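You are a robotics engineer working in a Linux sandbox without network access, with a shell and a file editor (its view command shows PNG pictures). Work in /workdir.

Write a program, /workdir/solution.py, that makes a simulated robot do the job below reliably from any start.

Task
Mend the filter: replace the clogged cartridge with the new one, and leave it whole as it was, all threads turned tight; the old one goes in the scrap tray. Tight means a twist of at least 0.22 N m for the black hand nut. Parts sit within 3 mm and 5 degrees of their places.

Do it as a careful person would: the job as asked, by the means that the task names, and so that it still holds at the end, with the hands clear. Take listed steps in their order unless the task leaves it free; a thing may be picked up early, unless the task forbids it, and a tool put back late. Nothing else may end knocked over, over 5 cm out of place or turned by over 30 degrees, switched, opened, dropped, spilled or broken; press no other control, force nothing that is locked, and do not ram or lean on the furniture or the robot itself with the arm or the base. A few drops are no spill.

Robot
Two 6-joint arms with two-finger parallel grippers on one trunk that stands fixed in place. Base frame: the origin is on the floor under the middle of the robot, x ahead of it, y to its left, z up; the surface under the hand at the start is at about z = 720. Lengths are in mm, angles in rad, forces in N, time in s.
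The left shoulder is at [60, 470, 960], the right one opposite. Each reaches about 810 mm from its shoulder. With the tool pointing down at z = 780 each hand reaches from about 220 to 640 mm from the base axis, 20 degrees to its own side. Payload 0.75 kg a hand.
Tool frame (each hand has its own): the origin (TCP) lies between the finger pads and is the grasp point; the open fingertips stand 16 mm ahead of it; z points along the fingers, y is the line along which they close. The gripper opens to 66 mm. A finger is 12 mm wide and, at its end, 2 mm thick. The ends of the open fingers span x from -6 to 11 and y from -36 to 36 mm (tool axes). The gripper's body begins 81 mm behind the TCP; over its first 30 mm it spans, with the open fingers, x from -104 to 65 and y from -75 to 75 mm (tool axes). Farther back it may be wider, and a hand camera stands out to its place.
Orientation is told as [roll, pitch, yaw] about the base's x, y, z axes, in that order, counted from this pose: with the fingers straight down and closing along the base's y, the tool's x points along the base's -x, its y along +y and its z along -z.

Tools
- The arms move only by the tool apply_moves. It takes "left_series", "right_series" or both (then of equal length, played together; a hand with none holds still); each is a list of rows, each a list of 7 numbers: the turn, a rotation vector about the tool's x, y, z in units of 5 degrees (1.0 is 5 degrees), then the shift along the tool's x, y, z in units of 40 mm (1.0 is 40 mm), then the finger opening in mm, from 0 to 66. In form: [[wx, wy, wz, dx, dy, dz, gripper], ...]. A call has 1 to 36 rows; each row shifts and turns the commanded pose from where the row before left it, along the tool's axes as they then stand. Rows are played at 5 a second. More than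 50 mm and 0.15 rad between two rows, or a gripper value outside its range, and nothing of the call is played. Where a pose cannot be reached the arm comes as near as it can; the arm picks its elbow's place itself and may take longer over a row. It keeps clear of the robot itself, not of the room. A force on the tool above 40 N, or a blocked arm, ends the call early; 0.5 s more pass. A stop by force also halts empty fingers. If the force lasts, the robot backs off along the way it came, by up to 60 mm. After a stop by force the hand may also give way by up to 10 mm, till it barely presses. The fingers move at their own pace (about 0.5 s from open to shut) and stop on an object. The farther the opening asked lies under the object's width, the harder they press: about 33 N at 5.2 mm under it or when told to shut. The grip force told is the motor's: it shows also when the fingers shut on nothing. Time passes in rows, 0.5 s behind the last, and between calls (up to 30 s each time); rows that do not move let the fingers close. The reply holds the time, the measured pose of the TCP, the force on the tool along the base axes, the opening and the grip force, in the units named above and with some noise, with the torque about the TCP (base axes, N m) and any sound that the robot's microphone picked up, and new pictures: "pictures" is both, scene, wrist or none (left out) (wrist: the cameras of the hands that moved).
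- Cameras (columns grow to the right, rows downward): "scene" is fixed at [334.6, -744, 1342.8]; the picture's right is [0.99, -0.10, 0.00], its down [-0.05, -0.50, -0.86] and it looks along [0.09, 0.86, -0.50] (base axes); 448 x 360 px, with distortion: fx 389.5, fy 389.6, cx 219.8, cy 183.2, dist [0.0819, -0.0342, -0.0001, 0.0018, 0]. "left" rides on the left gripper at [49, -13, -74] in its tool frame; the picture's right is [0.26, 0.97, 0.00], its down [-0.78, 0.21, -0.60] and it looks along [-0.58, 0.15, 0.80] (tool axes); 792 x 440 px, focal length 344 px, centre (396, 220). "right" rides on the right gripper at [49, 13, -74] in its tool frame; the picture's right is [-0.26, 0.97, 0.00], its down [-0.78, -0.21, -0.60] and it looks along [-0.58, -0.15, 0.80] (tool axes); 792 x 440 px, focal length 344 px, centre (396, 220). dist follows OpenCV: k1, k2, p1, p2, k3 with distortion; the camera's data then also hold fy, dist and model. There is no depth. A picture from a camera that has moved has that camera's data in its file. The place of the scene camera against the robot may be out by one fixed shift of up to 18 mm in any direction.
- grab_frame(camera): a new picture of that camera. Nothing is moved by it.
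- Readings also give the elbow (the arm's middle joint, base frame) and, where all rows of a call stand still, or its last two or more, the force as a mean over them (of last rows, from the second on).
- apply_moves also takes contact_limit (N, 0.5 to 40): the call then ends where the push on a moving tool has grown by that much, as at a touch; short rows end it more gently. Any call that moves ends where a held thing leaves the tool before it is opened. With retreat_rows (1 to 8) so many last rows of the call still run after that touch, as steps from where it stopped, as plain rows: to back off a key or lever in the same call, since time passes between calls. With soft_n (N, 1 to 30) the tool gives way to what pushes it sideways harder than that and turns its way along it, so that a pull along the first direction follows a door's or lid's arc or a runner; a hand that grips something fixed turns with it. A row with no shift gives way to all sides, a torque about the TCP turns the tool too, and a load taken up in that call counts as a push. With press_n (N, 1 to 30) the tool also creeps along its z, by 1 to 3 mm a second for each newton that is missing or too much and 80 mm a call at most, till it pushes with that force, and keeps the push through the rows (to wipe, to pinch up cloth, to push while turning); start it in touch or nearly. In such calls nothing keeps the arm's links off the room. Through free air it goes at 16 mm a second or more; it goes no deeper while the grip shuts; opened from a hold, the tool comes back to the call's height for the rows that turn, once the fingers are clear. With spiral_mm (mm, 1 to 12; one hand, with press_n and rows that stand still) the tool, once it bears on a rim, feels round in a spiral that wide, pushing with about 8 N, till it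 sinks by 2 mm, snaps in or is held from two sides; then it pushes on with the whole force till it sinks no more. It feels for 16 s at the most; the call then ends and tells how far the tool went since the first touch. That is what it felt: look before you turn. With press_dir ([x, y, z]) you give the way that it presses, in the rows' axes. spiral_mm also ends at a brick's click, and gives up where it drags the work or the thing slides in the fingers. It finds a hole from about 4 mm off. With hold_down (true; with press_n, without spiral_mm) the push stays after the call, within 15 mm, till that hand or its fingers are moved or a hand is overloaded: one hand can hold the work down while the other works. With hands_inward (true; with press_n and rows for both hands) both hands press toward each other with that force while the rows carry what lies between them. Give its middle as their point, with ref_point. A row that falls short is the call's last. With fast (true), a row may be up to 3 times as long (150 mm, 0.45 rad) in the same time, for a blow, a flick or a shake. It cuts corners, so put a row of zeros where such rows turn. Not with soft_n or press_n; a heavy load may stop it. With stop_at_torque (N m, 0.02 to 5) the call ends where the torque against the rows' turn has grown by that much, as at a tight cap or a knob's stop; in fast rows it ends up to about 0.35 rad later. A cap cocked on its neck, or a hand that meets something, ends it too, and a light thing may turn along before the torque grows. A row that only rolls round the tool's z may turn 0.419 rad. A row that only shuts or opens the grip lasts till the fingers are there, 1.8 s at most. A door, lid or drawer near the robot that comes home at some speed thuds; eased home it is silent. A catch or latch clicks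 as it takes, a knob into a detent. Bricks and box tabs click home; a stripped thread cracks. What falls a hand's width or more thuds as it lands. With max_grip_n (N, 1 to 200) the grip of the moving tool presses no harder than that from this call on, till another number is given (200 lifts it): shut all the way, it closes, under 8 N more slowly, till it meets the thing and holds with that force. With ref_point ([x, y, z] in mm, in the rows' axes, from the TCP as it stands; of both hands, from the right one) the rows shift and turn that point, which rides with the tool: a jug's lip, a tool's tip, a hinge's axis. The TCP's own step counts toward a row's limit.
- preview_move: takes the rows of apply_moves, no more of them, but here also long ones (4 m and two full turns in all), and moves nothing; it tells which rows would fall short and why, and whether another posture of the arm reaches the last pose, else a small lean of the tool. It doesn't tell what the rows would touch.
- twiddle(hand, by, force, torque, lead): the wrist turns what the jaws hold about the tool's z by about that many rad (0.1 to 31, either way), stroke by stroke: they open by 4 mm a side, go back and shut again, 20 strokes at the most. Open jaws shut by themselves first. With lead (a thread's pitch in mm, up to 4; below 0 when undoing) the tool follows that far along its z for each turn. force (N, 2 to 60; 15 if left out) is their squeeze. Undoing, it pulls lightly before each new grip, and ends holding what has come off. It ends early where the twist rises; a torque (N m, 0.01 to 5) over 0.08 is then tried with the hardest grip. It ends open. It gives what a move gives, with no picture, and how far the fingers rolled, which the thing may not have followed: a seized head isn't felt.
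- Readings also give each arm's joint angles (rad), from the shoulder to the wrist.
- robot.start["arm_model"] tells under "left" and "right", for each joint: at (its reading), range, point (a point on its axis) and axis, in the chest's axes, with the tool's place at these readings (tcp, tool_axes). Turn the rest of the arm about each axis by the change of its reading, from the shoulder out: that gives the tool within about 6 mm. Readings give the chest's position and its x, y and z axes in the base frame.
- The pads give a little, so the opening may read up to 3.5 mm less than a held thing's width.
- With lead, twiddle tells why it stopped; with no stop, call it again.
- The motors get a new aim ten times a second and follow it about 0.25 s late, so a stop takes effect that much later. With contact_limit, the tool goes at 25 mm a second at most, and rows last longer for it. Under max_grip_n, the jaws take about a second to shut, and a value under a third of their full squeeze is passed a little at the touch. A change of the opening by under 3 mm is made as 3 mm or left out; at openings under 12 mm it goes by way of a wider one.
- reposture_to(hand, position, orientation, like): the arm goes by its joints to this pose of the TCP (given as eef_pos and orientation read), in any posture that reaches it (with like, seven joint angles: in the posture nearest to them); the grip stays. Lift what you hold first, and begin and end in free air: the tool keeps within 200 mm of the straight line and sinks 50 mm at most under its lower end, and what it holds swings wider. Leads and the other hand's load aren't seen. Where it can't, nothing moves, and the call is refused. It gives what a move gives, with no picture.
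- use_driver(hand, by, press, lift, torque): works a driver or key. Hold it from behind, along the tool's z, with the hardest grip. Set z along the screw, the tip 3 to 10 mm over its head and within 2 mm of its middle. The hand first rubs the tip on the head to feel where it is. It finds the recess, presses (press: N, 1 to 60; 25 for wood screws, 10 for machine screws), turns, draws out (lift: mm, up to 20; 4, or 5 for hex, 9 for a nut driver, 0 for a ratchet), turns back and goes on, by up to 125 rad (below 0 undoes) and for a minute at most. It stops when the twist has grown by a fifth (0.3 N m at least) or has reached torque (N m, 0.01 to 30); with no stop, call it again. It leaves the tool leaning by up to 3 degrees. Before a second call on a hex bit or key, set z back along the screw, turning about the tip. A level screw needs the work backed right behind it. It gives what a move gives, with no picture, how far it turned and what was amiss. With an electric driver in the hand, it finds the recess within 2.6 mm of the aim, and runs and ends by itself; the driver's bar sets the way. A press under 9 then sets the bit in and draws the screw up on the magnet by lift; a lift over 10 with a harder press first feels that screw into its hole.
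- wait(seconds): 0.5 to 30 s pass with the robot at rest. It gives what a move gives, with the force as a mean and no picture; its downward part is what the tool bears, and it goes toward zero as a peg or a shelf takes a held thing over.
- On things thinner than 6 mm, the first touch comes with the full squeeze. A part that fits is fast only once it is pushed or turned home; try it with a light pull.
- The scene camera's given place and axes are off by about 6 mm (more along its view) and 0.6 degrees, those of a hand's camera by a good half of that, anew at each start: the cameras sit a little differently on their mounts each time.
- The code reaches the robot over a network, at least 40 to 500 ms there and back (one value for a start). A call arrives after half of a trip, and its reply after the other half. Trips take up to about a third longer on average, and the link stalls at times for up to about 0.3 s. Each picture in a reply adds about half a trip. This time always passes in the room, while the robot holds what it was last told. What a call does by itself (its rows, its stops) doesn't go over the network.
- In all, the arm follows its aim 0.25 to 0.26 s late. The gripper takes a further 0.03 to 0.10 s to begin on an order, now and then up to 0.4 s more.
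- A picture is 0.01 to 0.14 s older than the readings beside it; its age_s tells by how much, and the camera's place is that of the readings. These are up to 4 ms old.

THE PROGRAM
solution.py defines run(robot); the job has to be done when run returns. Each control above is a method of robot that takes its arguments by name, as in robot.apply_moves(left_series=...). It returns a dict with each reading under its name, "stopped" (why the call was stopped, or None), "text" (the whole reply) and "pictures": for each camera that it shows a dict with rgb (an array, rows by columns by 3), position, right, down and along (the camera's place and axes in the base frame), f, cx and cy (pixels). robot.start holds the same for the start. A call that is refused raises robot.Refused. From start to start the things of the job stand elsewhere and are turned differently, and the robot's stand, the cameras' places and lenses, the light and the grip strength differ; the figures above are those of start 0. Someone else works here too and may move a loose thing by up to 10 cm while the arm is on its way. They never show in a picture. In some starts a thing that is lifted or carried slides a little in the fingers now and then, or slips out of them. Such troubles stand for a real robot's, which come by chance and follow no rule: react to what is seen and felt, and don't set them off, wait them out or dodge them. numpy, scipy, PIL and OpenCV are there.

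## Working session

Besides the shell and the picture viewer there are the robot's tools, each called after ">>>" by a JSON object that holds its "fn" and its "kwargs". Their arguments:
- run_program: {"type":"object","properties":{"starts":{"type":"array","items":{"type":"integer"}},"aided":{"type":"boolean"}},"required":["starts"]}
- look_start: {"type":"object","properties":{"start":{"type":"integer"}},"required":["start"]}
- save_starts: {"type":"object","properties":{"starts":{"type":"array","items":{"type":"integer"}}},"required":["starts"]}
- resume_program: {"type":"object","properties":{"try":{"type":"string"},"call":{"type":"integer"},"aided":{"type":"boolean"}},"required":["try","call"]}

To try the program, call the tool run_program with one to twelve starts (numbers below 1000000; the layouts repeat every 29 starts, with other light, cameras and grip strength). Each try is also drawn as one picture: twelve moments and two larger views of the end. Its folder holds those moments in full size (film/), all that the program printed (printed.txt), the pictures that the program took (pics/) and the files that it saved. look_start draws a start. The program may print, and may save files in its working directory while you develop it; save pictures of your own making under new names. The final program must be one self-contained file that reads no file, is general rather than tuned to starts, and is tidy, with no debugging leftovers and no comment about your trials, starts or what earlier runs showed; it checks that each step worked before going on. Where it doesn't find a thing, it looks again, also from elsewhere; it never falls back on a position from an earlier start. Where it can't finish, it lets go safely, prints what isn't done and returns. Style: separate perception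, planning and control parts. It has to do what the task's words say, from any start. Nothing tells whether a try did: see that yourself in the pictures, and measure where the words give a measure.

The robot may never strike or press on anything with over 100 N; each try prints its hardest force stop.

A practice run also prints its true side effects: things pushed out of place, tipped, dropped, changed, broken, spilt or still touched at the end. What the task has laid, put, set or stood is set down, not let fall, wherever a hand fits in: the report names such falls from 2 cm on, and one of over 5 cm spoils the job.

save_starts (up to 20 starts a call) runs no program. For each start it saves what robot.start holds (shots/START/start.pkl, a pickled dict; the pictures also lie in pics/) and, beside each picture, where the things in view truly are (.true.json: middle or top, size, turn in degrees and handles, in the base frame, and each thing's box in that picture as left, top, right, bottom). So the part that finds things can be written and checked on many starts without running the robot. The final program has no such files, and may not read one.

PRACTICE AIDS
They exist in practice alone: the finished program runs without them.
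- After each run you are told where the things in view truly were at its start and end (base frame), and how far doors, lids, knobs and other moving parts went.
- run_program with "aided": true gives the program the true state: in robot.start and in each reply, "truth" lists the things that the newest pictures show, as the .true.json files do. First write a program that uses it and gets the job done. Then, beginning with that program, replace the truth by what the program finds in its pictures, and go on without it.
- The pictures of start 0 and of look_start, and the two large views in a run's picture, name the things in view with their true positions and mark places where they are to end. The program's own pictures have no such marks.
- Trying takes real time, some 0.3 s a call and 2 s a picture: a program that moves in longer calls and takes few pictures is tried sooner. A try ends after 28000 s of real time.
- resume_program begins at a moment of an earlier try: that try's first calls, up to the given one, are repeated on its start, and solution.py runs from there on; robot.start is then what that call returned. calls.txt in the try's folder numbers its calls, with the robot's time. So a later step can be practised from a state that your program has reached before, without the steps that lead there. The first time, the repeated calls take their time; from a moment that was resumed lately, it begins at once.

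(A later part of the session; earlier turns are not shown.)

```bash
cd /workdir; cat src/30_shapes.py src/50_control.py
```

```text
# ======================================================================================
# Perception, part 1: the shapes and colours of the things
# ======================================================================================

# Mean and spread of ln(blue/green), ln(red/green) and ln(green), each less that of the table top.
COLOURS = {
    "wood": ((0.00, 0.00, -0.05), (0.08, 0.05, 0.35)),
    "pale": ((0.40, -0.11, 0.25), (0.14, 0.08, 0.28)),
    "dark": ((0.50, -0.14, -1.15), (0.14, 0.09, 0.45)),
    "blue": ((0.97, -0.59, -0.70), (0.16, 0.14, 0.50)),
    "red": ((0.40, 0.93, -1.10), (0.22, 0.22, 0.50)),
    "brown": ((0.15, 0.22, -0.50), (0.12, 0.09, 0.40)),
}
SIDES = np.array([[np.cos(a), np.sin(a), 0] for a in np.arange(16) * np.pi / 8] + [UP, -UP])


def rings(*profile, lobes=0.0):
    """Corners of a round piece from (radius, height) pairs; lobes makes it six-sided."""
    angle = np.arange(48) * np.pi / 24
    scale = 1 - lobes * np.cos(3 * angle) ** 2
    return np.vstack([np.c_[r * scale * np.cos(angle), r * scale * np.sin(angle), 0 * angle + z] for r, z in profile])


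def block(x_range, y_range, corner, *profile):
    """Corners of a box with round upright edges, from (inset, height) pairs."""
    angle = (np.linspace(0, 1, 8) + np.arange(4)[:, None]).ravel() * np.pi / 2
    x = np.where(np.repeat([1, 0, 0, 1], 8), x_range[1] - corner, x_range[0] + corner)
    y = np.where(np.repeat([1, 1, 0, 0], 8), y_range[1] - corner, y_range[0] + corner)
    return np.vstack([np.c_[x + (corner - inset) * np.cos(angle), y + (corner - inset) * np.sin(angle), 0 * angle + z]
                      for inset, z in profile])


class Part:
    """A convex piece of a thing. One without a colour is not looked for, but it hides and obstructs."""

    def __init__(self, points, colour=None):
        self.points, self.colour = points, colour
        self.extent = (points @ SIDES.T).max(0)
        self.skin = points[::max(1, len(points) // 32)]

    def distances(self, points):
        """How far points in the thing's frame lie outside each bounding plane."""
        return points @ SIDES.T - self.extent

    def hides(self, eye, points, margin):
        near, far = self.distances(eye) - margin, self.distances(points) - margin
        crossing = near / np.where(near == far, 1e-9, near - far)
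        enters = np.where(near > 0, np.where(far > 0, np.inf, crossing), 0).max(1)
        leaves = np.where((near <= 0) & (far > 0), crossing, 1).min(1)
        return enters <= leaves


def cartridge_parts(colour):
    return [Part(rings((21.6, 0), (21.85, 0.3), (21.85, 5.4)), "dark"), Part(rings((21.5, 5.4), (21.5, 94.6)), colour),
            Part(rings((21.85, 94.6), (21.85, 99.7), (21.6, 100)), "dark")]


# Every thing has its origin in the middle of its underside; the base has it under the rod.
SHAPES = {
    "base": [Part(block((-55, 95.4), (-50, 50), 18.7, (2.5, 0), (0, 2.3), (0, 23), (2.9, 26)), "pale"),
             Part(rings((4, 26), (4, 154))),
             Part(block((62, 78), (-8, 8), 7, (0, 26), (0, 104))),
             Part(block((66, 142), (-6, 6), 5, (0, 68), (0, 104))),
             Part(block((14, 26), (50, 68), 1, (0, 7), (0, 19)))],
    "housing": [Part(rings((29.3, 0.6), (29.3, 6.9)), "blue"), Part(rings((28.5, 8), (28.5, 109))),
                Part(rings((29.8, 110), (29.8, 116.1), (27.9, 118)), "blue")],
    "nut": [Part(rings((10.1, 0), (10.1, 13.4)), "dark"),
            Part(rings((18.7, 13.4), (18.7, 24.5), (16.7, 26), lobes=0.19), "dark")],
    "old cartridge": cartridge_parts("brown"),
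    "new cartridge": cartridge_parts("pale"),
    "tray": [Part(block((-75, 75), (-69.7, 69.7), 11.5, (2.4, 0), (0, 32.3), (1.2, 33.5)), "red")],
}

# Glossy sides can mirror the table and vanish against it; the rims of these top faces show then.
TOP_FACES = {
    "base": Part(block((-55, 95.4), (-50, 50), 18.7, (0.3, 24.2)), "pale"),
    "housing": Part(rings((29.6, 116.6)), "blue"),
    "nut": Part(rings((18.6, 24.5), lobes=0.19), "dark"),
}

# How high above the table each part's underside lies in the whole filter.
SEATS = {"old cartridge": 34.0, "new cartridge": 34.0, "housing": 26.0, "nut": 144.0}
# The angles from upright at which a part that has fallen over can come to rest.
TOPPLED = {"nut": (1.0, 1.57, np.pi), "housing": (1.57,), "old cartridge": (1.57,), "new cartridge": (1.57,)}
# What the fingers read in a grip; the base is gripped by the housing that is screwed onto it.
WIDTH = {"nut": 35.5, "housing": 58.6, "base": 58.6, "old cartridge": 43.2, "new cartridge": 43.2}
ROD_TOP, TRAY_FLOOR, THREAD_PITCH, THREAD_LENGTH = 154.0, 4.0, 1.25, 7.6

# The hand, in the tool frame. A finger's points are given outwards from the face of its pad.
FINGER_TIP = np.array([[15.2, 15.7, -18], [8.7, 0.2, 15.6], [-1.2, -0.2, 14.56], [-15.7, 3.85, -24.9]])
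FINGER_ROOT = np.array([[20, 34, -42], [20, 75, -55], [-27, 6, -55], [-20, 75, -62]])
GRIPPER_BODY = Part(block((-104, 65), (-75, 75), 20, (0, -200), (0, -81)))
CAMERA_BODY = Part(block((35, 80), (-36, 36), 5, (0, -105), (0, -62)))
CAMERA_MOUNT = {
    "left": pose([48.5, -12.8, -74.5], Rotation.from_matrix(
        [[0.2559, -0.7759, -0.5766], [0.9667, 0.2053, 0.1528], [0, -0.5965, 0.8026]]).as_matrix()),
    "right": pose([48.6, 12.7, -73.7], Rotation.from_matrix(
        [[-0.2559, -0.7759, -0.5766], [0.9667, -0.2053, -0.1528], [0, -0.5965, 0.8026]]).as_matrix()),
}


def finger_points(points, gap, side):
    return (points + [0, gap / 2, 0]) * [1, side, 1]


def hand_parts(gap):
    sections = [[(-7, 12, 0, 8, 0), (-2, 9, 0, 2, 16)], [(-16, 16, 0, 19, -25), (-7, 12, 0, 8, 0)],
                [(-25, 22, 0, 42, -81), (-16, 16, 0, 19, -25)]]
    fingers = [np.array([[x, y, z] for x0, x1, y0, y1, z in section for x in (x0, x1) for y in (y0, y1)])
               for section in sections]
    return [GRIPPER_BODY, CAMERA_BODY] + [Part(finger_points(f, gap, side)) for f in fingers for side in (1, -1)]


class Thing(Frame):
    """A rigid thing of the job. It is unknown until it has been found."""

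    def __init__(self, belief, name):
        super().__init__(belief, None, pose())
        self.name, self.parts, self.known = name, SHAPES[name], False
        self.disturbed = False  # it has been lost, and may have fallen over
        self.over_rod = False  # it has been lost there, and may have slid down
        self.corners = np.vstack([part.points for part in self.parts])
        self.height, self.radius = self.corners[:, 2].max(), np.hypot(*self.corners[:, :2].T).max()

    def middle(self):
        return apply(self.pose(), UP * self.height / 2)

    def toppled(self):
        return self.parent is None and lean(self.local) > 0.4

    def resting(self, turn):
        """The pose in which the thing, so turned, rests on the level z = 0 with its middle over the origin."""
        return pose(np.r_[-turn[:2, 2] * self.height / 2, max(0.0, -(self.corners @ turn[2]).min())], turn)

    def loosen_on_table(self, shift, turn):
        """Allows for sliding and spinning on the table; a toppled thing may also have rolled and rocked."""
        self.loosen(spread((shift, shift, 0), (0, 0, turn)), self.local[:3, :3].T)
        if self.toppled():
            self.loosen(spread(0.7, (0.04, 0.04, 0.4)))

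    def swap_ends(self):
        self.reset(None, self.pose() @ pose(UP * self.height, (np.pi, 0, 0)))
        self.loosen_on_table(3, 0.05)

    def outline(self, view):
        """For each coloured part: points on its outline (base frame), their outward normals, and the part."""
        frame, face = self.pose(), TOP_FACES.get(self.name)
        for part in self.parts + ([face] if face else []):
            corners = apply(frame, part.points)
            pixels, depth = view.project(corners)
            if part.colour and depth.min() > 15:
                if part is not face:
                    corners = corners[cv2.convexHull(pixels.astype(np.float32), returnPoints=False).ravel()]
                yield *view.trace(np.vstack([corners, corners[0]])), part


class Hand(Frame):
    """The tool frame, with the arm's chain of frames behind it and the camera's on it."""

    def __init__(self, belief, side):
        shoulder = Frame(belief, None, pose(SHOULDER[side]), spread(4, (0.015, 0.015, 0.001)))
        self.linkage = Linkage(belief, shoulder, np.array([0.02, 0.02, 0.02, 0.05, 0.035, 0.05]))
        super().__init__(belief, self.linkage, pose())
        self.mount = Frame(belief, self, CAMERA_MOUNT[side], spread(3, 0.005))
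        self.camera = Frame(belief, self.mount, pose())
        self.name, self.gap = side, 66.0

    @property
    def parts(self):
        return hand_parts(self.gap)

    def read(self, tool_reading):
        """Takes the pose that the motors tell. What the model leaves over wanders as the arm moves."""
        reading = backward(pose(-SHOULDER[self.name]) @ tool_reading)
        kept = np.exp(-np.linalg.norm(reading - self.linkage.reading) / 0.7)
        self.linkage.reading = reading
        self.local = blend(pose(), self.local, kept)
        self.belief.covariance[self.index] *= kept
        self.belief.covariance[:, self.index] *= kept
        self.loosen(spread(0.5, 0.0015) * np.sqrt(1 - kept ** 2))

    def pose_at(self, reading):
        return self.linkage.pose_at(reading) @ self.local

    def reading_for(self, tool):
        return self.linkage.reading_for(tool @ inverse(self.local))

    def outline(self, view):
        for side in (1, -1):
            corners = finger_points(FINGER_TIP, self.gap, side)
            yield *view.trace(apply(self.pose(), corners)), Part(corners, "shade")


# ======================================================================================
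# Control: soft joints with friction, driven to true poses
# ======================================================================================

def line(start, end, step=25.0, turn=0.12):
    """Poses along a straight way, without its start."""
    change = difference(start, end)
    count = int(max(np.linalg.norm(change[:3]) / step, np.linalg.norm(change[3:]) / turn)) + 1
    return [blend(start, end, (k + 1) / count) for k in range(count)]


def row_poses(start, end):
    """A step, cut into as many rows as the robot needs for it."""
    only_rolls = np.abs(difference(start, end)[:5]).max() < 1e-6
    return line(start, end, 42, 0.415 if only_rolls else 0.148)


class Arm:
    """Sends one arm its rows. The command leads the wanted angles by the joints' sag and friction."""

    SCATTER = np.array([1.0, 2.5, 3.0, 1.2, 3.0, 2.0]) / 1000  # of where a joint comes to rest
    EASING = np.array([0.5, 3.0, 2.5, 0.5, 2.0, 0.0]) / 1000  # so much less friction shows in a short move
    SAG = np.array([0, 38, 0, 0, 60, 0]) / 1e6  # rad for each mm of lever, under the arm's own weight
    GIVE = np.array([0, 3.1, 2.5, 0, 13, 0]) / 1e6  # the same, for each newton at the tool

    def __init__(self, rig, side):
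        self.rig, self.side, self.hand = rig, side, rig.scene.hands[side]
        self.friction = np.array([2.5, 14.0, 6.0, 2.8, 3.8, 2.2]) / 1000
        self.bias = np.zeros(6)
        self.doubt = np.tile(np.diag([1.0, 0.4]), (6, 1, 1))  # of each joint's bias and friction, in scatters
        self.opening = 66.0
        self.command, self.command_known = None, False

    def value(self, name):
        return self.rig.reply[f"{self.side}_{name}"]

    def joints(self):
        return self.hand.linkage.reading

    def tool_reading(self):
        turn = Rotation.from_euler("xyz", self.value("orientation")).as_matrix() @ FINGERS_DOWN
        return pose(self.value("eef_pos"), turn)

    def commanded(self, joints, lead=0.0, push=0.0):
        """The pose to command for the joints to rest at these angles, bearing down with a push."""
        tool, screws = forward(joints)
        levers = -(screws[2] + np.cross(screws[3:].T, apply(tool, UP * -110))[:, 2])
        sag = levers * (self.SAG - push * self.GIVE) + [0, 0, 0.009, 0, 0, 0] + self.bias
        return pose(SHOULDER[self.side]) @ forward(joints - sag + lead)[0]

    def synchronise(self):
        """Rows count from the commanded pose, which is not told: set it to a known one, without moving."""
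        command = self.commanded(self.joints())
        orientation = Rotation.from_matrix(command[:3, :3] @ FINGERS_DOWN).as_euler("xyz")
        try:
            self.rig.call("reposture_to", hand=self.side, position=command[:3, 3].tolist(),
                          orientation=orientation.tolist(), like=list(self.value("joint angles")))
            self.command_known = True
        except self.rig.robot.Refused:
            self.command_known = False
        if self.command_known or self.command is None:
            self.command = command

    def play(self, commands, **options):
        """Plays commanded poses as rows. Returns why the robot stopped early, or None."""
        steps = [step for start, end in zip([self.command] + commands, commands) for step in row_poses(start, end)]
        for first in range(0, len(steps), 36):
            chunk = steps[first:first + 36]
            changes = [difference(start, end) for start, end in zip([self.command] + chunk, chunk)]
            rows = [np.r_[change[3:] / np.radians(5), change[:3] / 40, self.opening].round(6).tolist()
                    for change in changes]
            stopped = self.rig.call("apply_moves", **{self.side + "_series": rows}, **options)["stopped"]
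            self.command = self.commanded(self.joints()) if stopped else chunk[-1]
            self.command_known &= not stopped
            self.rig.check_loads()
            if stopped and "torque" not in stopped:
                raise Trouble(f"the {self.side} arm was stopped: {stopped}")
            if stopped:
                return stopped
        return None

    def drive(self, waypoints, free=True, push=0.0, strained=False, **options):
        """Takes the joints through sets of angles, one in each row; then takes their strain off, unless it is to stay.

        A move through free air teaches the arm's model.
        """
        start = joints = self.joints()
        strain, commands = np.zeros(6), []
        for wanted in [start] * (2 if push else 0) + waypoints:
            strain = np.clip(strain + (wanted - joints) / 0.0012, -1, 1)
            joints, way = wanted, np.trunc(strain)
            way[1] = way[1] or np.sign(push)
            friction = np.maximum(self.friction - self.EASING * np.exp(-np.abs(joints - start) / 0.015), 0)
            commands.append(self.commanded(joints, way * friction, push))
        stopped = self.play(commands + commands[-1:] * 2 + ([] if strained else [self.commanded(joints)]), **options)
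        if free and not stopped:
            self.learn(self.joints() - joints, way)
        return stopped

    def learn(self, missed, way):
        """Recursive least squares for the bias and the friction of each joint that has just moved."""
        self.command_known &= bool((np.abs(missed) < 6 * self.SCATTER).all())
        missed = np.clip(missed, -3 * self.SCATTER, 3 * self.SCATTER)
        for joint in np.flatnonzero(way):
            row, doubt = np.array([1.0, -way[joint]]), self.doubt[joint] + np.diag([0.025, 0.001])
            gain = doubt @ row / (1 + row @ doubt @ row)
            self.doubt[joint] = doubt - np.outer(gain, row @ doubt)
            self.bias[joint] += gain[0] * missed[joint]
            self.friction[joint] = max(self.friction[joint] + gain[1] * missed[joint], 0.001)

    def follow(self, path, **options):
        """Moves the true tool through the poses."""
        if not reachable(self.hand, *path, slack=0.08):
            raise Trouble(f"a pose is out of the {self.side} arm's reach")
        return self.drive([self.hand.reading_for(tool) for tool in path], **options)

    def move(self, tool, step=25.0, **options):
        return self.follow(line(self.hand.pose(), tool, step), **options)

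    def roll(self, angle, pace=0.41, **options):
        """Turns the last joint alone, by about so much in each row. A stop on torque needs such plain rows."""
        angles = np.linspace(0, angle, int(abs(angle) / pace) + 2)[1:]
        return self.play([self.command @ pose(turn=UP * part) for part in angles], **options)

    def error(self, tool, point=(0, 0, 0)):
        """How far a point of the tool is from where it would be at the given pose."""
        return apply(self.hand.pose(), point) - apply(tool, point)

    def settle(self, tool, sideways=1.2, upright=2.5, point=(0, 0, 0), tries=5):
        """Nudges a point of the tool to within tolerance, with as few joints as will do. Returns whether it is."""
        scale = np.array([sideways, sideways, upright, 0.015, 0.015, 0.04])
        for attempt in range(tries + 1):
            now = self.hand.pose()
            miss = np.r_[-self.error(tool, point), rotvec(tool[:3, :3] @ now[:3, :3].T)] / scale
            settled = np.hypot(*miss[:2]) < 1 and np.abs(miss).max() < 1
            if settled or attempt == tries:
                return settled
            motions = adjoint(pose(-apply(now, point))) @ self.hand.linkage.motions() / scale[:, None]
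            for joints in ([0], [0, 4], [0, 1, 4], [0, 1, 2, 3, 4, 5]):
                step = np.eye(6)[:, joints] @ np.linalg.lstsq(motions[:, joints], miss, rcond=None)[0]
                if (np.abs(motions @ step - miss) < [0.4, 0.4, 0.8, 0.8, 0.8, 0.8]).all():
                    break
            self.drive([self.joints() + step])

    def press(self, force):
        """Bears straight down for a moment. Returns how far the tool has sunk."""
        before = self.hand.position()[2]
        self.drive([self.joints()], free=False, push=force)
        return before - self.hand.position()[2]

    def bear_down(self, force):
        """Bears straight down until the arm is relaxed or moved."""
        self.drive([self.joints()], free=False, push=force, strained=True)

    def lower(self, tool, due, step=4.5):
        """Goes down to a pose in short steps. Returns whether something has stopped the tool above it.

        The stop is due at some height over the pose. An earlier one may be mere friction, so it is pushed harder.
        """
        for _ in range(40):
            height = self.error(tool)[2]
            if height < 3:
                return False
            self.follow([raised(tool, height - step)], free=False)
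            if height - self.error(tool)[2] < 0.5 * step and self.press(8) < 3:
                if self.error(tool)[2] < due + 2 or self.press(16) < 2.5:
                    break
        return True

    def relax(self):
        self.play([self.commanded(self.joints())])

    def twist(self):
        """The torque against the tool's rolling about its own axis, as the motors tell it."""
        return -self.tool_reading()[:3, 2] @ self.value("wrist_torque")

    def fingers(self, opening):
        self.opening = float(opening)
        self.play([self.command] * 2)
        return self.hand.gap


class Rig:
    """The robot: passes calls on and feeds their readings and pictures to the scene."""

    def __init__(self, robot):
        self.robot, self.scene, self.reply = robot, Scene(), robot.start
        self.arms = {side: Arm(self, side) for side in HANDS}
        self.take(robot.start)

    def take(self, reply):
        self.reply = reply
        for arm in self.arms.values():
            arm.hand.read(arm.tool_reading())
            arm.hand.gap = float(arm.value("finger_gap"))

    def call(self, name, **arguments):
        self.take(getattr(self.robot, name)(**arguments))
        return self.reply

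    def check_loads(self):
        for arm in self.arms.values():
            load = self.scene.load(arm.hand)
            if load and arm.hand.gap < WIDTH[load.name] - 12:
                self.scene.forget(load)
                raise Lost(load, "has slipped out of the fingers")

    def view(self, arm):
        return self.scene.view(arm.side, self.robot.grab_frame(camera=arm.side)["pictures"][arm.side])
```

```bash
cd /workdir; cat src/40_perception.py
```

```text
# ======================================================================================
# Perception, part 2: fitting outlines to pictures
# ======================================================================================

def sample(image, pixels):
    pixels = pixels.astype(np.float32)
    return cv2.remap(image, pixels[..., 0], pixels[..., 1], cv2.INTER_LINEAR, borderMode=cv2.BORDER_REPLICATE)


class View:
    """A picture of a hand's camera, with a likelihood map for each colour."""

    def __init__(self, picture, hand, wood):
        self.hand, self.focal = hand, picture["f"]
        self.centre = np.array([picture["cx"], picture["cy"]]) - 0.5
        self.image = cv2.GaussianBlur(picture["rgb"].astype(np.float32), (0, 0), 0.7)
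        red, green, blue = np.moveaxis(np.log(self.image + 6), 2, 0)
        tints = np.dstack([blue - green, red - green, green])
        woody = (np.abs(tints[..., 0] + 0.57) < 0.17) & (np.abs(tints[..., 1] - 0.2) < 0.13) & (green > 4.2)
        self.wood = np.median(tints[woody], axis=0) if woody.mean() > 0.08 else wood
        scores = np.array([-0.5 * (((tints - np.float32(self.wood + mean)) / np.float32(sigma)) ** 2).sum(2)
                           for mean, sigma in COLOURS.values()])
        scores = np.exp(scores - scores.max(0))
        self.maps = dict(zip(COLOURS, scores / scores.sum(0)))
        self.maps["ground"] = self.maps["wood"] + self.maps["red"]  # the table top or the tray
        self.maps["clear"] = 1 - self.maps["blue"]
        self.maps["ring"] = cv2.dilate(self.maps["blue"] + self.maps["dark"], np.ones((5, 5), np.uint8))
        self.maps["shade"] = np.clip(1.4 * (self.wood[2] - green) + 0.2, 0, 1).astype(np.float32)
        self.aim()
        self.mask_fingers()

    def aim(self):
        self.camera = self.hand.camera.pose()

    def project(self, points):
        local = apply(inverse(self.camera), points)
        return local[..., :2] / np.maximum(local[..., 2:], 1) * self.focal + self.centre, local[..., 2]

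    def mask_fingers(self):
        covered = np.zeros(self.image.shape[:2], np.uint8)
        for side in (1, -1):
            corners = finger_points(np.vstack([FINGER_TIP, FINGER_ROOT]), self.hand.gap, side)
            pixels = self.project(apply(self.hand.pose(), corners))[0]
            cv2.fillConvexPoly(covered, cv2.convexHull(np.int32(np.clip(pixels, -5000, 5000))), 1)
        self.clear = cv2.dilate(covered, np.ones((11, 11), np.uint8)) == 0

    def shows(self, pixels, past_fingers=True):
        """Which pixels lie in the picture and are not covered by the hand's own fingers."""
        size = np.array(self.clear.shape[::-1])
        inside = ((pixels > 4) & (pixels < size - 5)).all(-1)
        column, row = np.moveaxis(np.clip(pixels, 0, size - 1).astype(int), -1, 0)
        return inside & self.clear[row, column] if past_fingers else inside

    def trace(self, corners):
        """Points along a chain of corners, a few pixels apart, and the normals in the picture."""
        pixels = self.project(corners)[0]
        steps = np.diff(pixels, axis=0)
        lengths = np.linalg.norm(steps, axis=1) + 1e-9
        ends = np.cumsum(lengths)
        along = np.arange(1, ends[-1], max(3.5, ends[-1] / 300))
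        k = np.searchsorted(ends, along)
        share = 1 - (ends[k] - along) / lengths[k]
        normals = steps[k, ::-1] * [1, -1] / lengths[k, None]
        normals *= np.sign(((pixels[k] - pixels.mean(0)) * normals).sum(1))[:, None]
        return corners[k] + (corners[k + 1] - corners[k]) * share[:, None], normals

    def profiles(self, image, pixels, normals, offsets):
        line = pixels[:, None] + normals[:, None] * offsets[:, None]
        tangents = (normals[:, ::-1] * [-1, 1])[:, None]
        return sum(sample(image, line + tangents * aside) for aside in (-1.3, 0, 1.3)) / 3

    def edges(self, pixels, normals, colour, reach):
        """How far along each normal the colour ends, and how well that shows (0 to 1).

        Glare can take the colour off a surface, so close to the expected place any sharp step counts in part.
        """
        if reach > 3:
            offsets = np.arange(-reach - 2.0, reach + 2.1)
            values = self.profiles(self.maps[colour], pixels, normals, offsets)
            slopes, offsets = values[:, :-4] - values[:, 4:], offsets[2:-2]
            found = slopes.max(1) > 0.3
        else:
            offsets = np.arange(-reach - 2.0, reach + 2.1, 0.5)
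            values = self.profiles(self.image, pixels, normals, offsets)
            contrast = values[:, offsets < -1.5].mean(1) - values[:, offsets > 1.5].mean(1)
            values = (values * contrast[:, None]).sum(2)
            slopes, offsets = values[:, :-2] - values[:, 2:], offsets[1:-1]
            sides = self.profiles(self.maps[colour], pixels, normals, np.array([-5.0, -3, 3, 5]))
            strength = (contrast ** 2).sum(1)
            coloured = sides[:, :2].max(1) - sides[:, 2:].min(1) > 0.35
            sharp = (strength > 25 ** 2) & (slopes.max(1) > 0.25 * strength)
            found = np.maximum(coloured & (strength > 12 ** 2), 0.6 * sharp)
        weighted = slopes * np.exp(-0.5 * (offsets / reach) ** 2)
        best = np.clip(weighted.argmax(1), 1, len(offsets) - 2)
        before, peak, after = (slopes[np.arange(len(best)), best + k] for k in (-1, 0, 1))
        fraction = np.clip((before - after) / (2 * np.minimum(before - 2 * peak + after, -1e-6)), -1, 1)
        distances = offsets[best] + fraction * (offsets[1] - offsets[0])
        return distances, found * (np.abs(distances) < reach)


class Fit:
    """Moves the estimate so that the outlines of some things lie on the edges in a view."""

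    REACHES = (20, 14, 10, 7, 5, 4, 3, 2, 2)

    def __init__(self, view, things, others):
        self.view, self.things, self.others = view, things, others
        self.hits, self.count, self.support, self.surprise = np.zeros(0), 0, 0.0, 0.0

    def arcs(self):
        """The visible stretches of outline: (thing, part, points, pixels, normals)."""
        view, result = self.view, []
        view.aim()
        solids = [(other, inverse(other.pose()), other.parts) for other in self.others if other is not view.hand]
        for thing in self.things:
            for points, normals, part in thing.outline(view):
                pixels, rim = view.project(points)[0], part in TOP_FACES.values()
                seen = view.shows(pixels, past_fingers=thing is not view.hand)
                for other, frame, solid in solids if thing is not view.hand else []:
                    eye, local = apply(frame, view.camera[:3, 3]), apply(frame, points)
                    for piece in solid:
                        if piece is not part and seen.any():
                            # No edge shows against a piece of the same colour behind it, either.
                            depth = 2 if other is thing and piece.colour == part.colour and not rim else 1
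                            ends = eye + depth * (local[seen] - eye)
                            seen[seen] = ~piece.hides(eye, ends, -0.7 if other in self.things else 1.5)
                if seen.sum() > 2:
                    result.append((thing, part, points[seen], pixels[seen], normals[seen]))
        return result

    def gradients(self, points, normals):
        """How each point's distance along its normal changes with a small motion of the thing."""
        local = apply(inverse(self.view.camera), points)
        slope = np.c_[normals, -(normals * local[:, :2]).sum(1) / local[:, 2]] * self.view.focal / local[:, 2:]
        slope = slope @ self.view.camera[:3, :3].T
        return np.c_[slope, np.cross(points, slope)]

    def jacobian(self, thing):
        return thing.jacobian() - self.view.hand.camera.jacobian()

    def uncertainty(self, arcs):
        """Three standard deviations of the outline's place, in pixels."""
        worst = 0.0
        for thing, _, points, _, normals in arcs:
            rows = self.gradients(points[::3], normals[::3]) @ self.jacobian(thing)
            worst = max(worst, ((rows @ thing.belief.covariance) * rows).sum(1).max())
        return 3 * np.sqrt(worst)

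    def contrast(self):
        """How well the outlines, as they lie now, part their colours from the surroundings."""
        offsets = np.array([-10.0, -6, -2, 2, 6, 10])
        steps = [self.view.profiles(self.view.maps[part.colour], pixels, normals, offsets) @ -np.sign(offsets)
                 for _, part, _, pixels, normals in self.arcs()]
        return sum(map(np.sum, steps)) / np.sqrt(1 + sum(map(len, steps)))

    def best_shift(self, arcs, reach):
        steps = np.arange(-reach, reach + 1.0, 2)
        shifts = np.dstack(np.meshgrid(steps, steps)).reshape(-1, 1, 2)
        score = 0
        for _, part, _, pixels, normals in arcs:
            image = self.view.maps[part.colour]
            contrast = sample(image, pixels - 3 * normals + shifts) - sample(image, pixels + 3 * normals + shifts)
            score = score + contrast.sum(1) / np.sqrt(len(pixels))
        return shifts[np.argmax(score * (1 - 0.2 * (shifts ** 2).sum((1, 2)) / reach ** 2)), 0]

    def measure(self, stage):
        reach, shift = stage
        size = 6 * len(self.things)
        information, pull, hits = np.zeros((size, size)), np.zeros(size), [np.zeros(0)]
        for thing, part, points, pixels, normals in self.arcs():
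            if shift is None:
                distances, found = self.view.edges(pixels, normals, part.colour, reach)
                scale = max(0.6, reach / 4)
                weights = found ** 2 / (1 + (distances / (2 * scale if reach > 3 else scale)) ** 2) / (2 * scale) ** 2
                hit = found * (np.abs(distances) < 1.2)
                hits.append(hit[hit > 0] if part in TOP_FACES.values() else hit)  # a rim need not show
            else:
                distances, weights = normals @ shift, np.full(len(points), 0.01)
            rows = self.gradients(points, normals)
            common = rows.T @ weights / (weights.sum() + 1 / 0.35 ** 2)  # blur widens a whole outline alike
            own = slice(6 * self.things.index(thing), 6 * self.things.index(thing) + 6)
            information[own, own] += rows.T @ (rows * weights[:, None]) - np.outer(common, rows.T @ weights)
            pull[own] += rows.T @ (weights * distances) - common * (weights @ distances)
        self.hits = np.concatenate(hits)
        self.count, self.support = len(self.hits), self.hits.sum() / max(len(self.hits), 1)
        return np.vstack([self.jacobian(thing) for thing in self.things]), information, pull

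    def run(self, least_support=0.5, reach=None):
        """True if the things show where they are believed to be; None if too little of them can show."""
        belief, hand = self.view.hand.belief, self.view.hand
        saved = belief.save()
        hand.camera.reset(hand.mount, pose(), spread(0.15, 0.0012))
        arcs = self.arcs()
        if sum(len(arc[2]) for arc in arcs) < 20:
            return None
        reach = reach or np.clip(self.uncertainty(arcs), 4, 50)
        stages = [(r, None) for r in self.REACHES if r <= reach]
        if reach > 8:
            stages = [(reach, self.best_shift(arcs, reach))] + stages
        self.surprise = belief.update(self.measure, stages)
        if self.count >= 20 and self.support >= least_support and self.surprise < 6:
            return True
        belief.restore(saved)
        self.view.aim()
        return False


def stances(thing):
    """The poses in which a thing may rest on the table, over the origin."""
    count, span = {"base": (24, 2 * np.pi), "tray": (10, np.pi), "nut": (3, np.pi / 3)}.get(thing.name, (1, 0))
    turns = [rot(UP * span * k / count) for k in range(count)]
    for angle in TOPPLED[thing.name] if thing.disturbed else ():
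        turns += [rot(UP * k * np.pi / 12) @ rot([0, angle, 0]) @ rot(UP * k * np.pi / 9 * np.sin(angle))
                  for k in range(4 if angle == np.pi else 24)]
    return [raised(thing.resting(turn), TABLE) for turn in turns]


def flipped(thing, former):
    """The plate and a lying tube have the same outline after half a turn; being moved turns neither so far."""
    axis = {"base": 0, "nut": None, "tray": None}.get(thing.name, 2)
    return axis is not None and former[:3, 3].any() and former[:3, axis] @ thing.pose()[:3, axis] < -0.3


def colour_spots(thing):
    """Points of a thing, each set with the colour that shows there. The top shows best, so it comes first."""
    if thing.name == "housing":
        return [(rings((16, 116), (24, 116))[::6], "blue"), (rings((26, 25), (26, 45))[::6], "clear"),
                (rings((28, 4))[::3], "ring")]
    spots = []
    for part in thing.parts[::-1]:
        if part.colour:
            middle, picked = part.points.mean(0), part.points[np.arange(16) * 37 % len(part.points)]
            spots.append((middle + (picked - middle) * np.tile([[0.6], [0.85]], (8, 1)), part.colour))
    return spots


def colour_patches(group, stance):
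    """Points at which a colour should show if the first thing has a pose: in the things, and round the foot."""
    root = group[0]
    patches = [(apply(stance @ inverse(root.pose()) @ thing.pose(), points), colour)
               for thing in group for points, colour in colour_spots(thing)]
    foot = apply(stance, np.vstack([part.points for part in root.parts if part.colour]))
    apron = (foot[(foot @ SIDES[:16].T).argmax(0)] + 12 * SIDES[:16]) * [1, 1, 0] + UP * TABLE
    return patches + [(apron, "ground" if root.disturbed else "wood")]


def candidates(view, group, grid, count=4):
    """The poses, on a grid over the table, at which the picture best has the colours of a thing and its load."""
    root, turns = group[0], stances(group[0])
    grid = grid[view.shows(view.project(grid + UP * (TABLE + 20))[0])]
    scores = np.zeros((len(turns), len(grid)))
    for score, turn in zip(scores, turns):
        alive = np.arange(len(grid))
        for points, colour in colour_patches(group, turn):
            if len(alive):
                pixels = view.project(grid[alive, None] + points)[0]
                seen = view.shows(pixels)
                match = (sample(view.maps[colour], pixels) * seen).sum(1) / np.maximum(seen.sum(1), 1)
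                score[alive] += seen.mean(1) * np.log((0.1 + match) / 0.4)
                alive = alive[score[alive] > -1.0]
    result, remote = [], np.linalg.norm(grid[:, :2] - root.middle()[:2], axis=1) / 400 * root.position().any()
    for _ in range(count if scores.size else 0):
        best = scores.max(0)
        around = np.linalg.norm(grid - grid[np.where(best > 0.6, best - remote, -9).argmax()], axis=1) < 25
        nearby = scores[:, around]
        # Colours hardly tell how a small thing lies, so for one that may have toppled every stance gets its try.
        for k in np.argsort(-nearby.max(1))[:None if root.disturbed else 1]:
            if nearby[k].max() > max(0.6, nearby.max() - 1.2) or k == 0 and root.disturbed and nearby[k].max() > 0:
                result.append(pose(grid[around][nearby[k].argmax()]) @ turns[k])
        scores[:, around] = 0
    return result


class Table:
    """A map of the table top. A wall stands at its left end, and a leaflet, leaning back, towards its far side."""

    def __init__(self):
        self.cells = np.stack(np.meshgrid(np.arange(180, 800, 10.0), np.arange(-720, 720, 10.0), [TABLE]), -1)[:, :, 0]
        self.bare = np.zeros(self.cells.shape[:2], bool)
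        self.depths = np.full(len(self.cells), 570.0)  # how far ahead each row of cells is open

    def note(self, view):
        pixels = view.project(self.cells)[0]
        self.bare |= view.shows(pixels) & (sample(view.maps["wood"], pixels) > 0.7)
        ground = view.shows(pixels) & (sample(view.maps["ground"], pixels) > 0.7)
        self.depths = np.maximum(self.depths, (ground * self.cells[..., 0]).max(1))

    def top(self):
        """The cells that the table covers, as far as it has been seen."""
        top = cv2.morphologyEx(self.bare.astype(np.uint8), cv2.MORPH_OPEN, np.ones((3, 3), np.uint8))
        return cv2.fillConvexPoly(top, cv2.convexHull(cv2.findNonZero(top)), 1) if top.any() else top

    def inland(self, point):
        """How far a point lies within the table's edges."""
        cell = (point[:2] - self.cells[0, 0, :2]) / 10
        return 10 * cv2.pointPolygonTest(cv2.convexHull(cv2.findNonZero(self.top())), tuple(map(float, cell)), True)

    def room(self, points):
        """The least distance of the points from the table top, the wall and the leaflet."""
        (x, y, z), rows = points.T, self.cells[:, 0, 1]
        wall = np.maximum(rows[self.bare.sum(1) > 12].max(initial=480) - y, 230 - x)
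        leaflet = np.interp(y, rows, minimum_filter1d(self.depths, 7)) + 8 + 0.3 * (z - TABLE) - x
        leaflet = np.maximum(leaflet, z - TABLE - 280)
        return min(wall.min(), leaflet.min(), 4 * (z.min() - TABLE))  # the height is known far better than the rest

    def grid(self, near=None, radius=np.inf):
        """Points at which to seek a thing: on the table round a point, or anywhere ahead."""
        grid = np.stack(np.meshgrid(np.arange(200, 1000, 7.0), np.arange(-720, 720, 7.0), [0.0]), -1).reshape(-1, 3)
        if near is None:
            return grid
        top = cv2.dilate(self.top(), np.ones((5, 5), np.uint8))
        on_top = sample(top, (grid[None, :, :2] - self.cells[0, 0, :2]) / 10)[0] > 0
        return grid[on_top & (np.linalg.norm(grid[:, :2] - near[:2], axis=1) < radius)]


class Scene:
    """What is known of the things and the hands, kept up to date from pictures."""

    def __init__(self):
        self.belief = Belief()
        self.hands = {side: Hand(self.belief, side) for side in HANDS}
        self.things = {name: Thing(self.belief, name) for name in SHAPES}
        self.wood = {side: np.array([-0.54, 0.2, 4.95]) for side in HANDS}
        self.table = Table()
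        base = self.things["base"]
        for name, height in SEATS.items():
            if name != "new cartridge":
                self.things[name].reset(base, pose(UP * height), spread((0.5, 0.5, 0.2), (0.002, 0.002, 0.05)))

    def solids(self):
        return [thing for thing in self.things.values() if thing.known] + list(self.hands.values())

    def group(self, thing):
        """A thing together with what it carries."""
        return [thing] + [other for other in self.things.values() if other.parent is thing]

    def root(self, thing):
        """What a thing stands on or in; the thing itself if that is the table."""
        return thing.parent if isinstance(thing.parent, Thing) else thing

    def load(self, hand):
        return next((thing for thing in self.things.values() if thing.parent is hand), None)

    def forget(self, thing):
        """Keeps of a thing's place only that it is likely to be nearby."""
        off_rod = np.hypot(*(thing.position() - self.things["base"].position())[:2])
        thing.over_rod = thing.name in SEATS and off_rod < 40
        thing.reset(None, pose(np.r_[thing.middle()[:2], TABLE], righted(thing.pose())))
        thing.disturbed = thing.name in TOPPLED
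        for member in self.group(thing):
            member.known = False

    def view(self, side, picture):
        hand = self.hands[side]
        axes = Rotation.from_matrix(np.array([picture["right"], picture["down"], picture["along"]]).T)
        hand.read(pose(picture["position"], axes.as_matrix()) @ inverse(CAMERA_MOUNT[side]))
        hand.camera.reset(hand.mount, pose())
        view = View(picture, hand, self.wood[side])
        self.wood[side] = view.wood
        return view

    def fit_fingers(self, views):
        """Learns how a camera sits on its hand. Returns how much of the open fingers' outline showed in any view.

        A lit pad has an inner edge that looks much like the outline, so the fit is begun from many sides.
        """
        hand, saved = views[0].hand, self.belief.save()
        fits, best = [Fit(view, [hand], []) for view in views], (0.0, 0.0, saved)
        for fit, shift in product(fits, product((-5, 0, 5), repeat=3)):
            hand.mount.correct(np.r_[shift, 0, 0, 0])
            if fit.run(reach=10):
                for one in fits:
                    one.measure((2, None))
                hits = np.array([one.hits for one in fits])
                score = hits.max(0).mean() + 0.3 * hits.mean()
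                if score > best[0]:
                    best = (score, hits.max(0).mean(), self.belief.save())
            self.belief.restore(saved)
        self.belief.restore(best[2])
        return best[1]

    def best_turn(self, view, thing):
        """A thing's pose, turned about its own axis to where its outline best follows its colour."""
        start, scores = thing.local, []
        turned = [start @ pose(turn=UP * angle) for angle in np.arange(36) * np.pi / 18]
        for thing.local in turned:
            scores.append(Fit(view, [thing], self.solids()).contrast())
        thing.local = start
        return turned[np.argmax(scores)]

    def search(self, view, thing, radius=600, least_support=0.6):
        """Looks for a thing that stands or lies somewhere on the table."""
        group, saved, former = self.group(thing), self.belief.save(), thing.pose()
        known, best = thing.known, (0.0, saved)
        for member in group:
            member.known = True
        for guess in candidates(view, group, self.table.grid(thing.middle() if former[:3, 3].any() else None, radius)):
            for _ in range(2):
                thing.reset(None, guess)
                thing.loosen_on_table(40, 0.3)
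                fit = Fit(view, group, self.solids())
                found = fit.run(least_support=0.3, reach=20)
                jump = np.linalg.norm(thing.position() - former[:3, 3]) * known
                score = fit.support ** 2 * np.sqrt(fit.count) / (1 + jump / 400)
                least = max(least_support, (0.6 + 5 / max(fit.count, 20)) * thing.disturbed)
                if found and fit.support >= least and score > best[0] and not flipped(thing, former):
                    best = (score, self.belief.save())
                guess = self.best_turn(view, thing) if found and thing.name == "base" else None
                self.belief.restore(saved)
                view.aim()
                if guess is None:
                    break
        self.belief.restore(best[1])
        view.aim()
        for member in group:
            member.known = known or best[0] > 0
        return bool(best[0] > 0)

    def search_rod(self, view, thing):
        """Looks whether a part that was lost over the rod has slid down it."""
        base, saved = self.things["base"], self.belief.save()
        if thing.over_rod and base.known:
            turn = base.pose()[:3, :3].T @ thing.pose()[:3, :3]
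            thing.reset(base, pose(UP * (SEATS[thing.name] + 3), turn), spread((1, 1, 5), (0.01, 0.01, 0.3)))
            thing.known = bool(Fit(view, [thing], self.solids()).run(least_support=0.62))
            if not thing.known:
                self.belief.restore(saved)
        return thing.known

    def tell_ends(self, view, housing):
        """Makes sure which way round the housing lies: the table shows through its foot, but not through its top."""
        frame, evidence = housing.pose(), 0.0
        for height, sign in ((3.5, -1), (114, 1)):
            points = apply(frame, rings((11, height)))
            pixels, sight = view.project(points)[0], points.mean(0) - view.camera[:3, 3]
            if view.shows(pixels).all() and abs(sight @ frame[:3, 2]) > 0.42 * np.linalg.norm(sight):
                evidence += sign * (sample(view.maps["blue"] + view.maps["dark"], pixels[None]).mean() - 0.5)
        if evidence < -0.2:
            housing.swap_ends()

    def restarts(self, view, thing, count):
        """Poses from which to fit a thing anew: it may have slid in the fingers, or slid or spun on the table."""
        yield thing.local
        if thing.parent:
            yield from [thing.local @ pose(UP * -slid) for slid in (9, 18, 27, 36) if slid < thing.height]
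        elif thing.name == "base" and count > 120:
            yield self.best_turn(view, thing)

    def check(self, view, thing):
        """Fits a thing where it is believed to be or, if it fits better there, to where it has slid, spun or gone."""
        group, before = self.group(thing), self.belief.save()
        fit = Fit(view, group, self.solids())
        found = fit.run(least_support=0.4)
        if found is None or found and fit.support > 0.7:
            return found
        best, least = self.belief.save(), max(0.58 + 7 / max(fit.count, 20), found * fit.support + 0.12)
        self.belief.restore(before)
        for thing.local in self.restarts(view, thing, fit.count):
            if thing.parent:
                thing.loosen(spread(4, 0.08))
            else:
                thing.loosen_on_table(10, 0.1)
            again = Fit(view, group, self.solids())
            if again.run(least_support=least):
                found, best, least = True, self.belief.save(), again.support
            self.belief.restore(before)
            if least > 0.8 and found:
                break
        self.belief.restore(best)
        view.aim()
        if thing.parent is None and thing.disturbed:
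            return self.search(view, thing, 150, least) or found
        return found or (thing.parent is None and fit.support < 0.3 and self.search(view, thing, 150))

    def observe(self, view):
        """Checks every known thing against a view. Returns those that showed."""
        seen = []
        for thing in self.things.values():
            if thing.known and not isinstance(thing.parent, Thing) and self.check(view, thing):
                seen += self.group(thing)
        if seen:
            self.table.note(view)
        return seen
```

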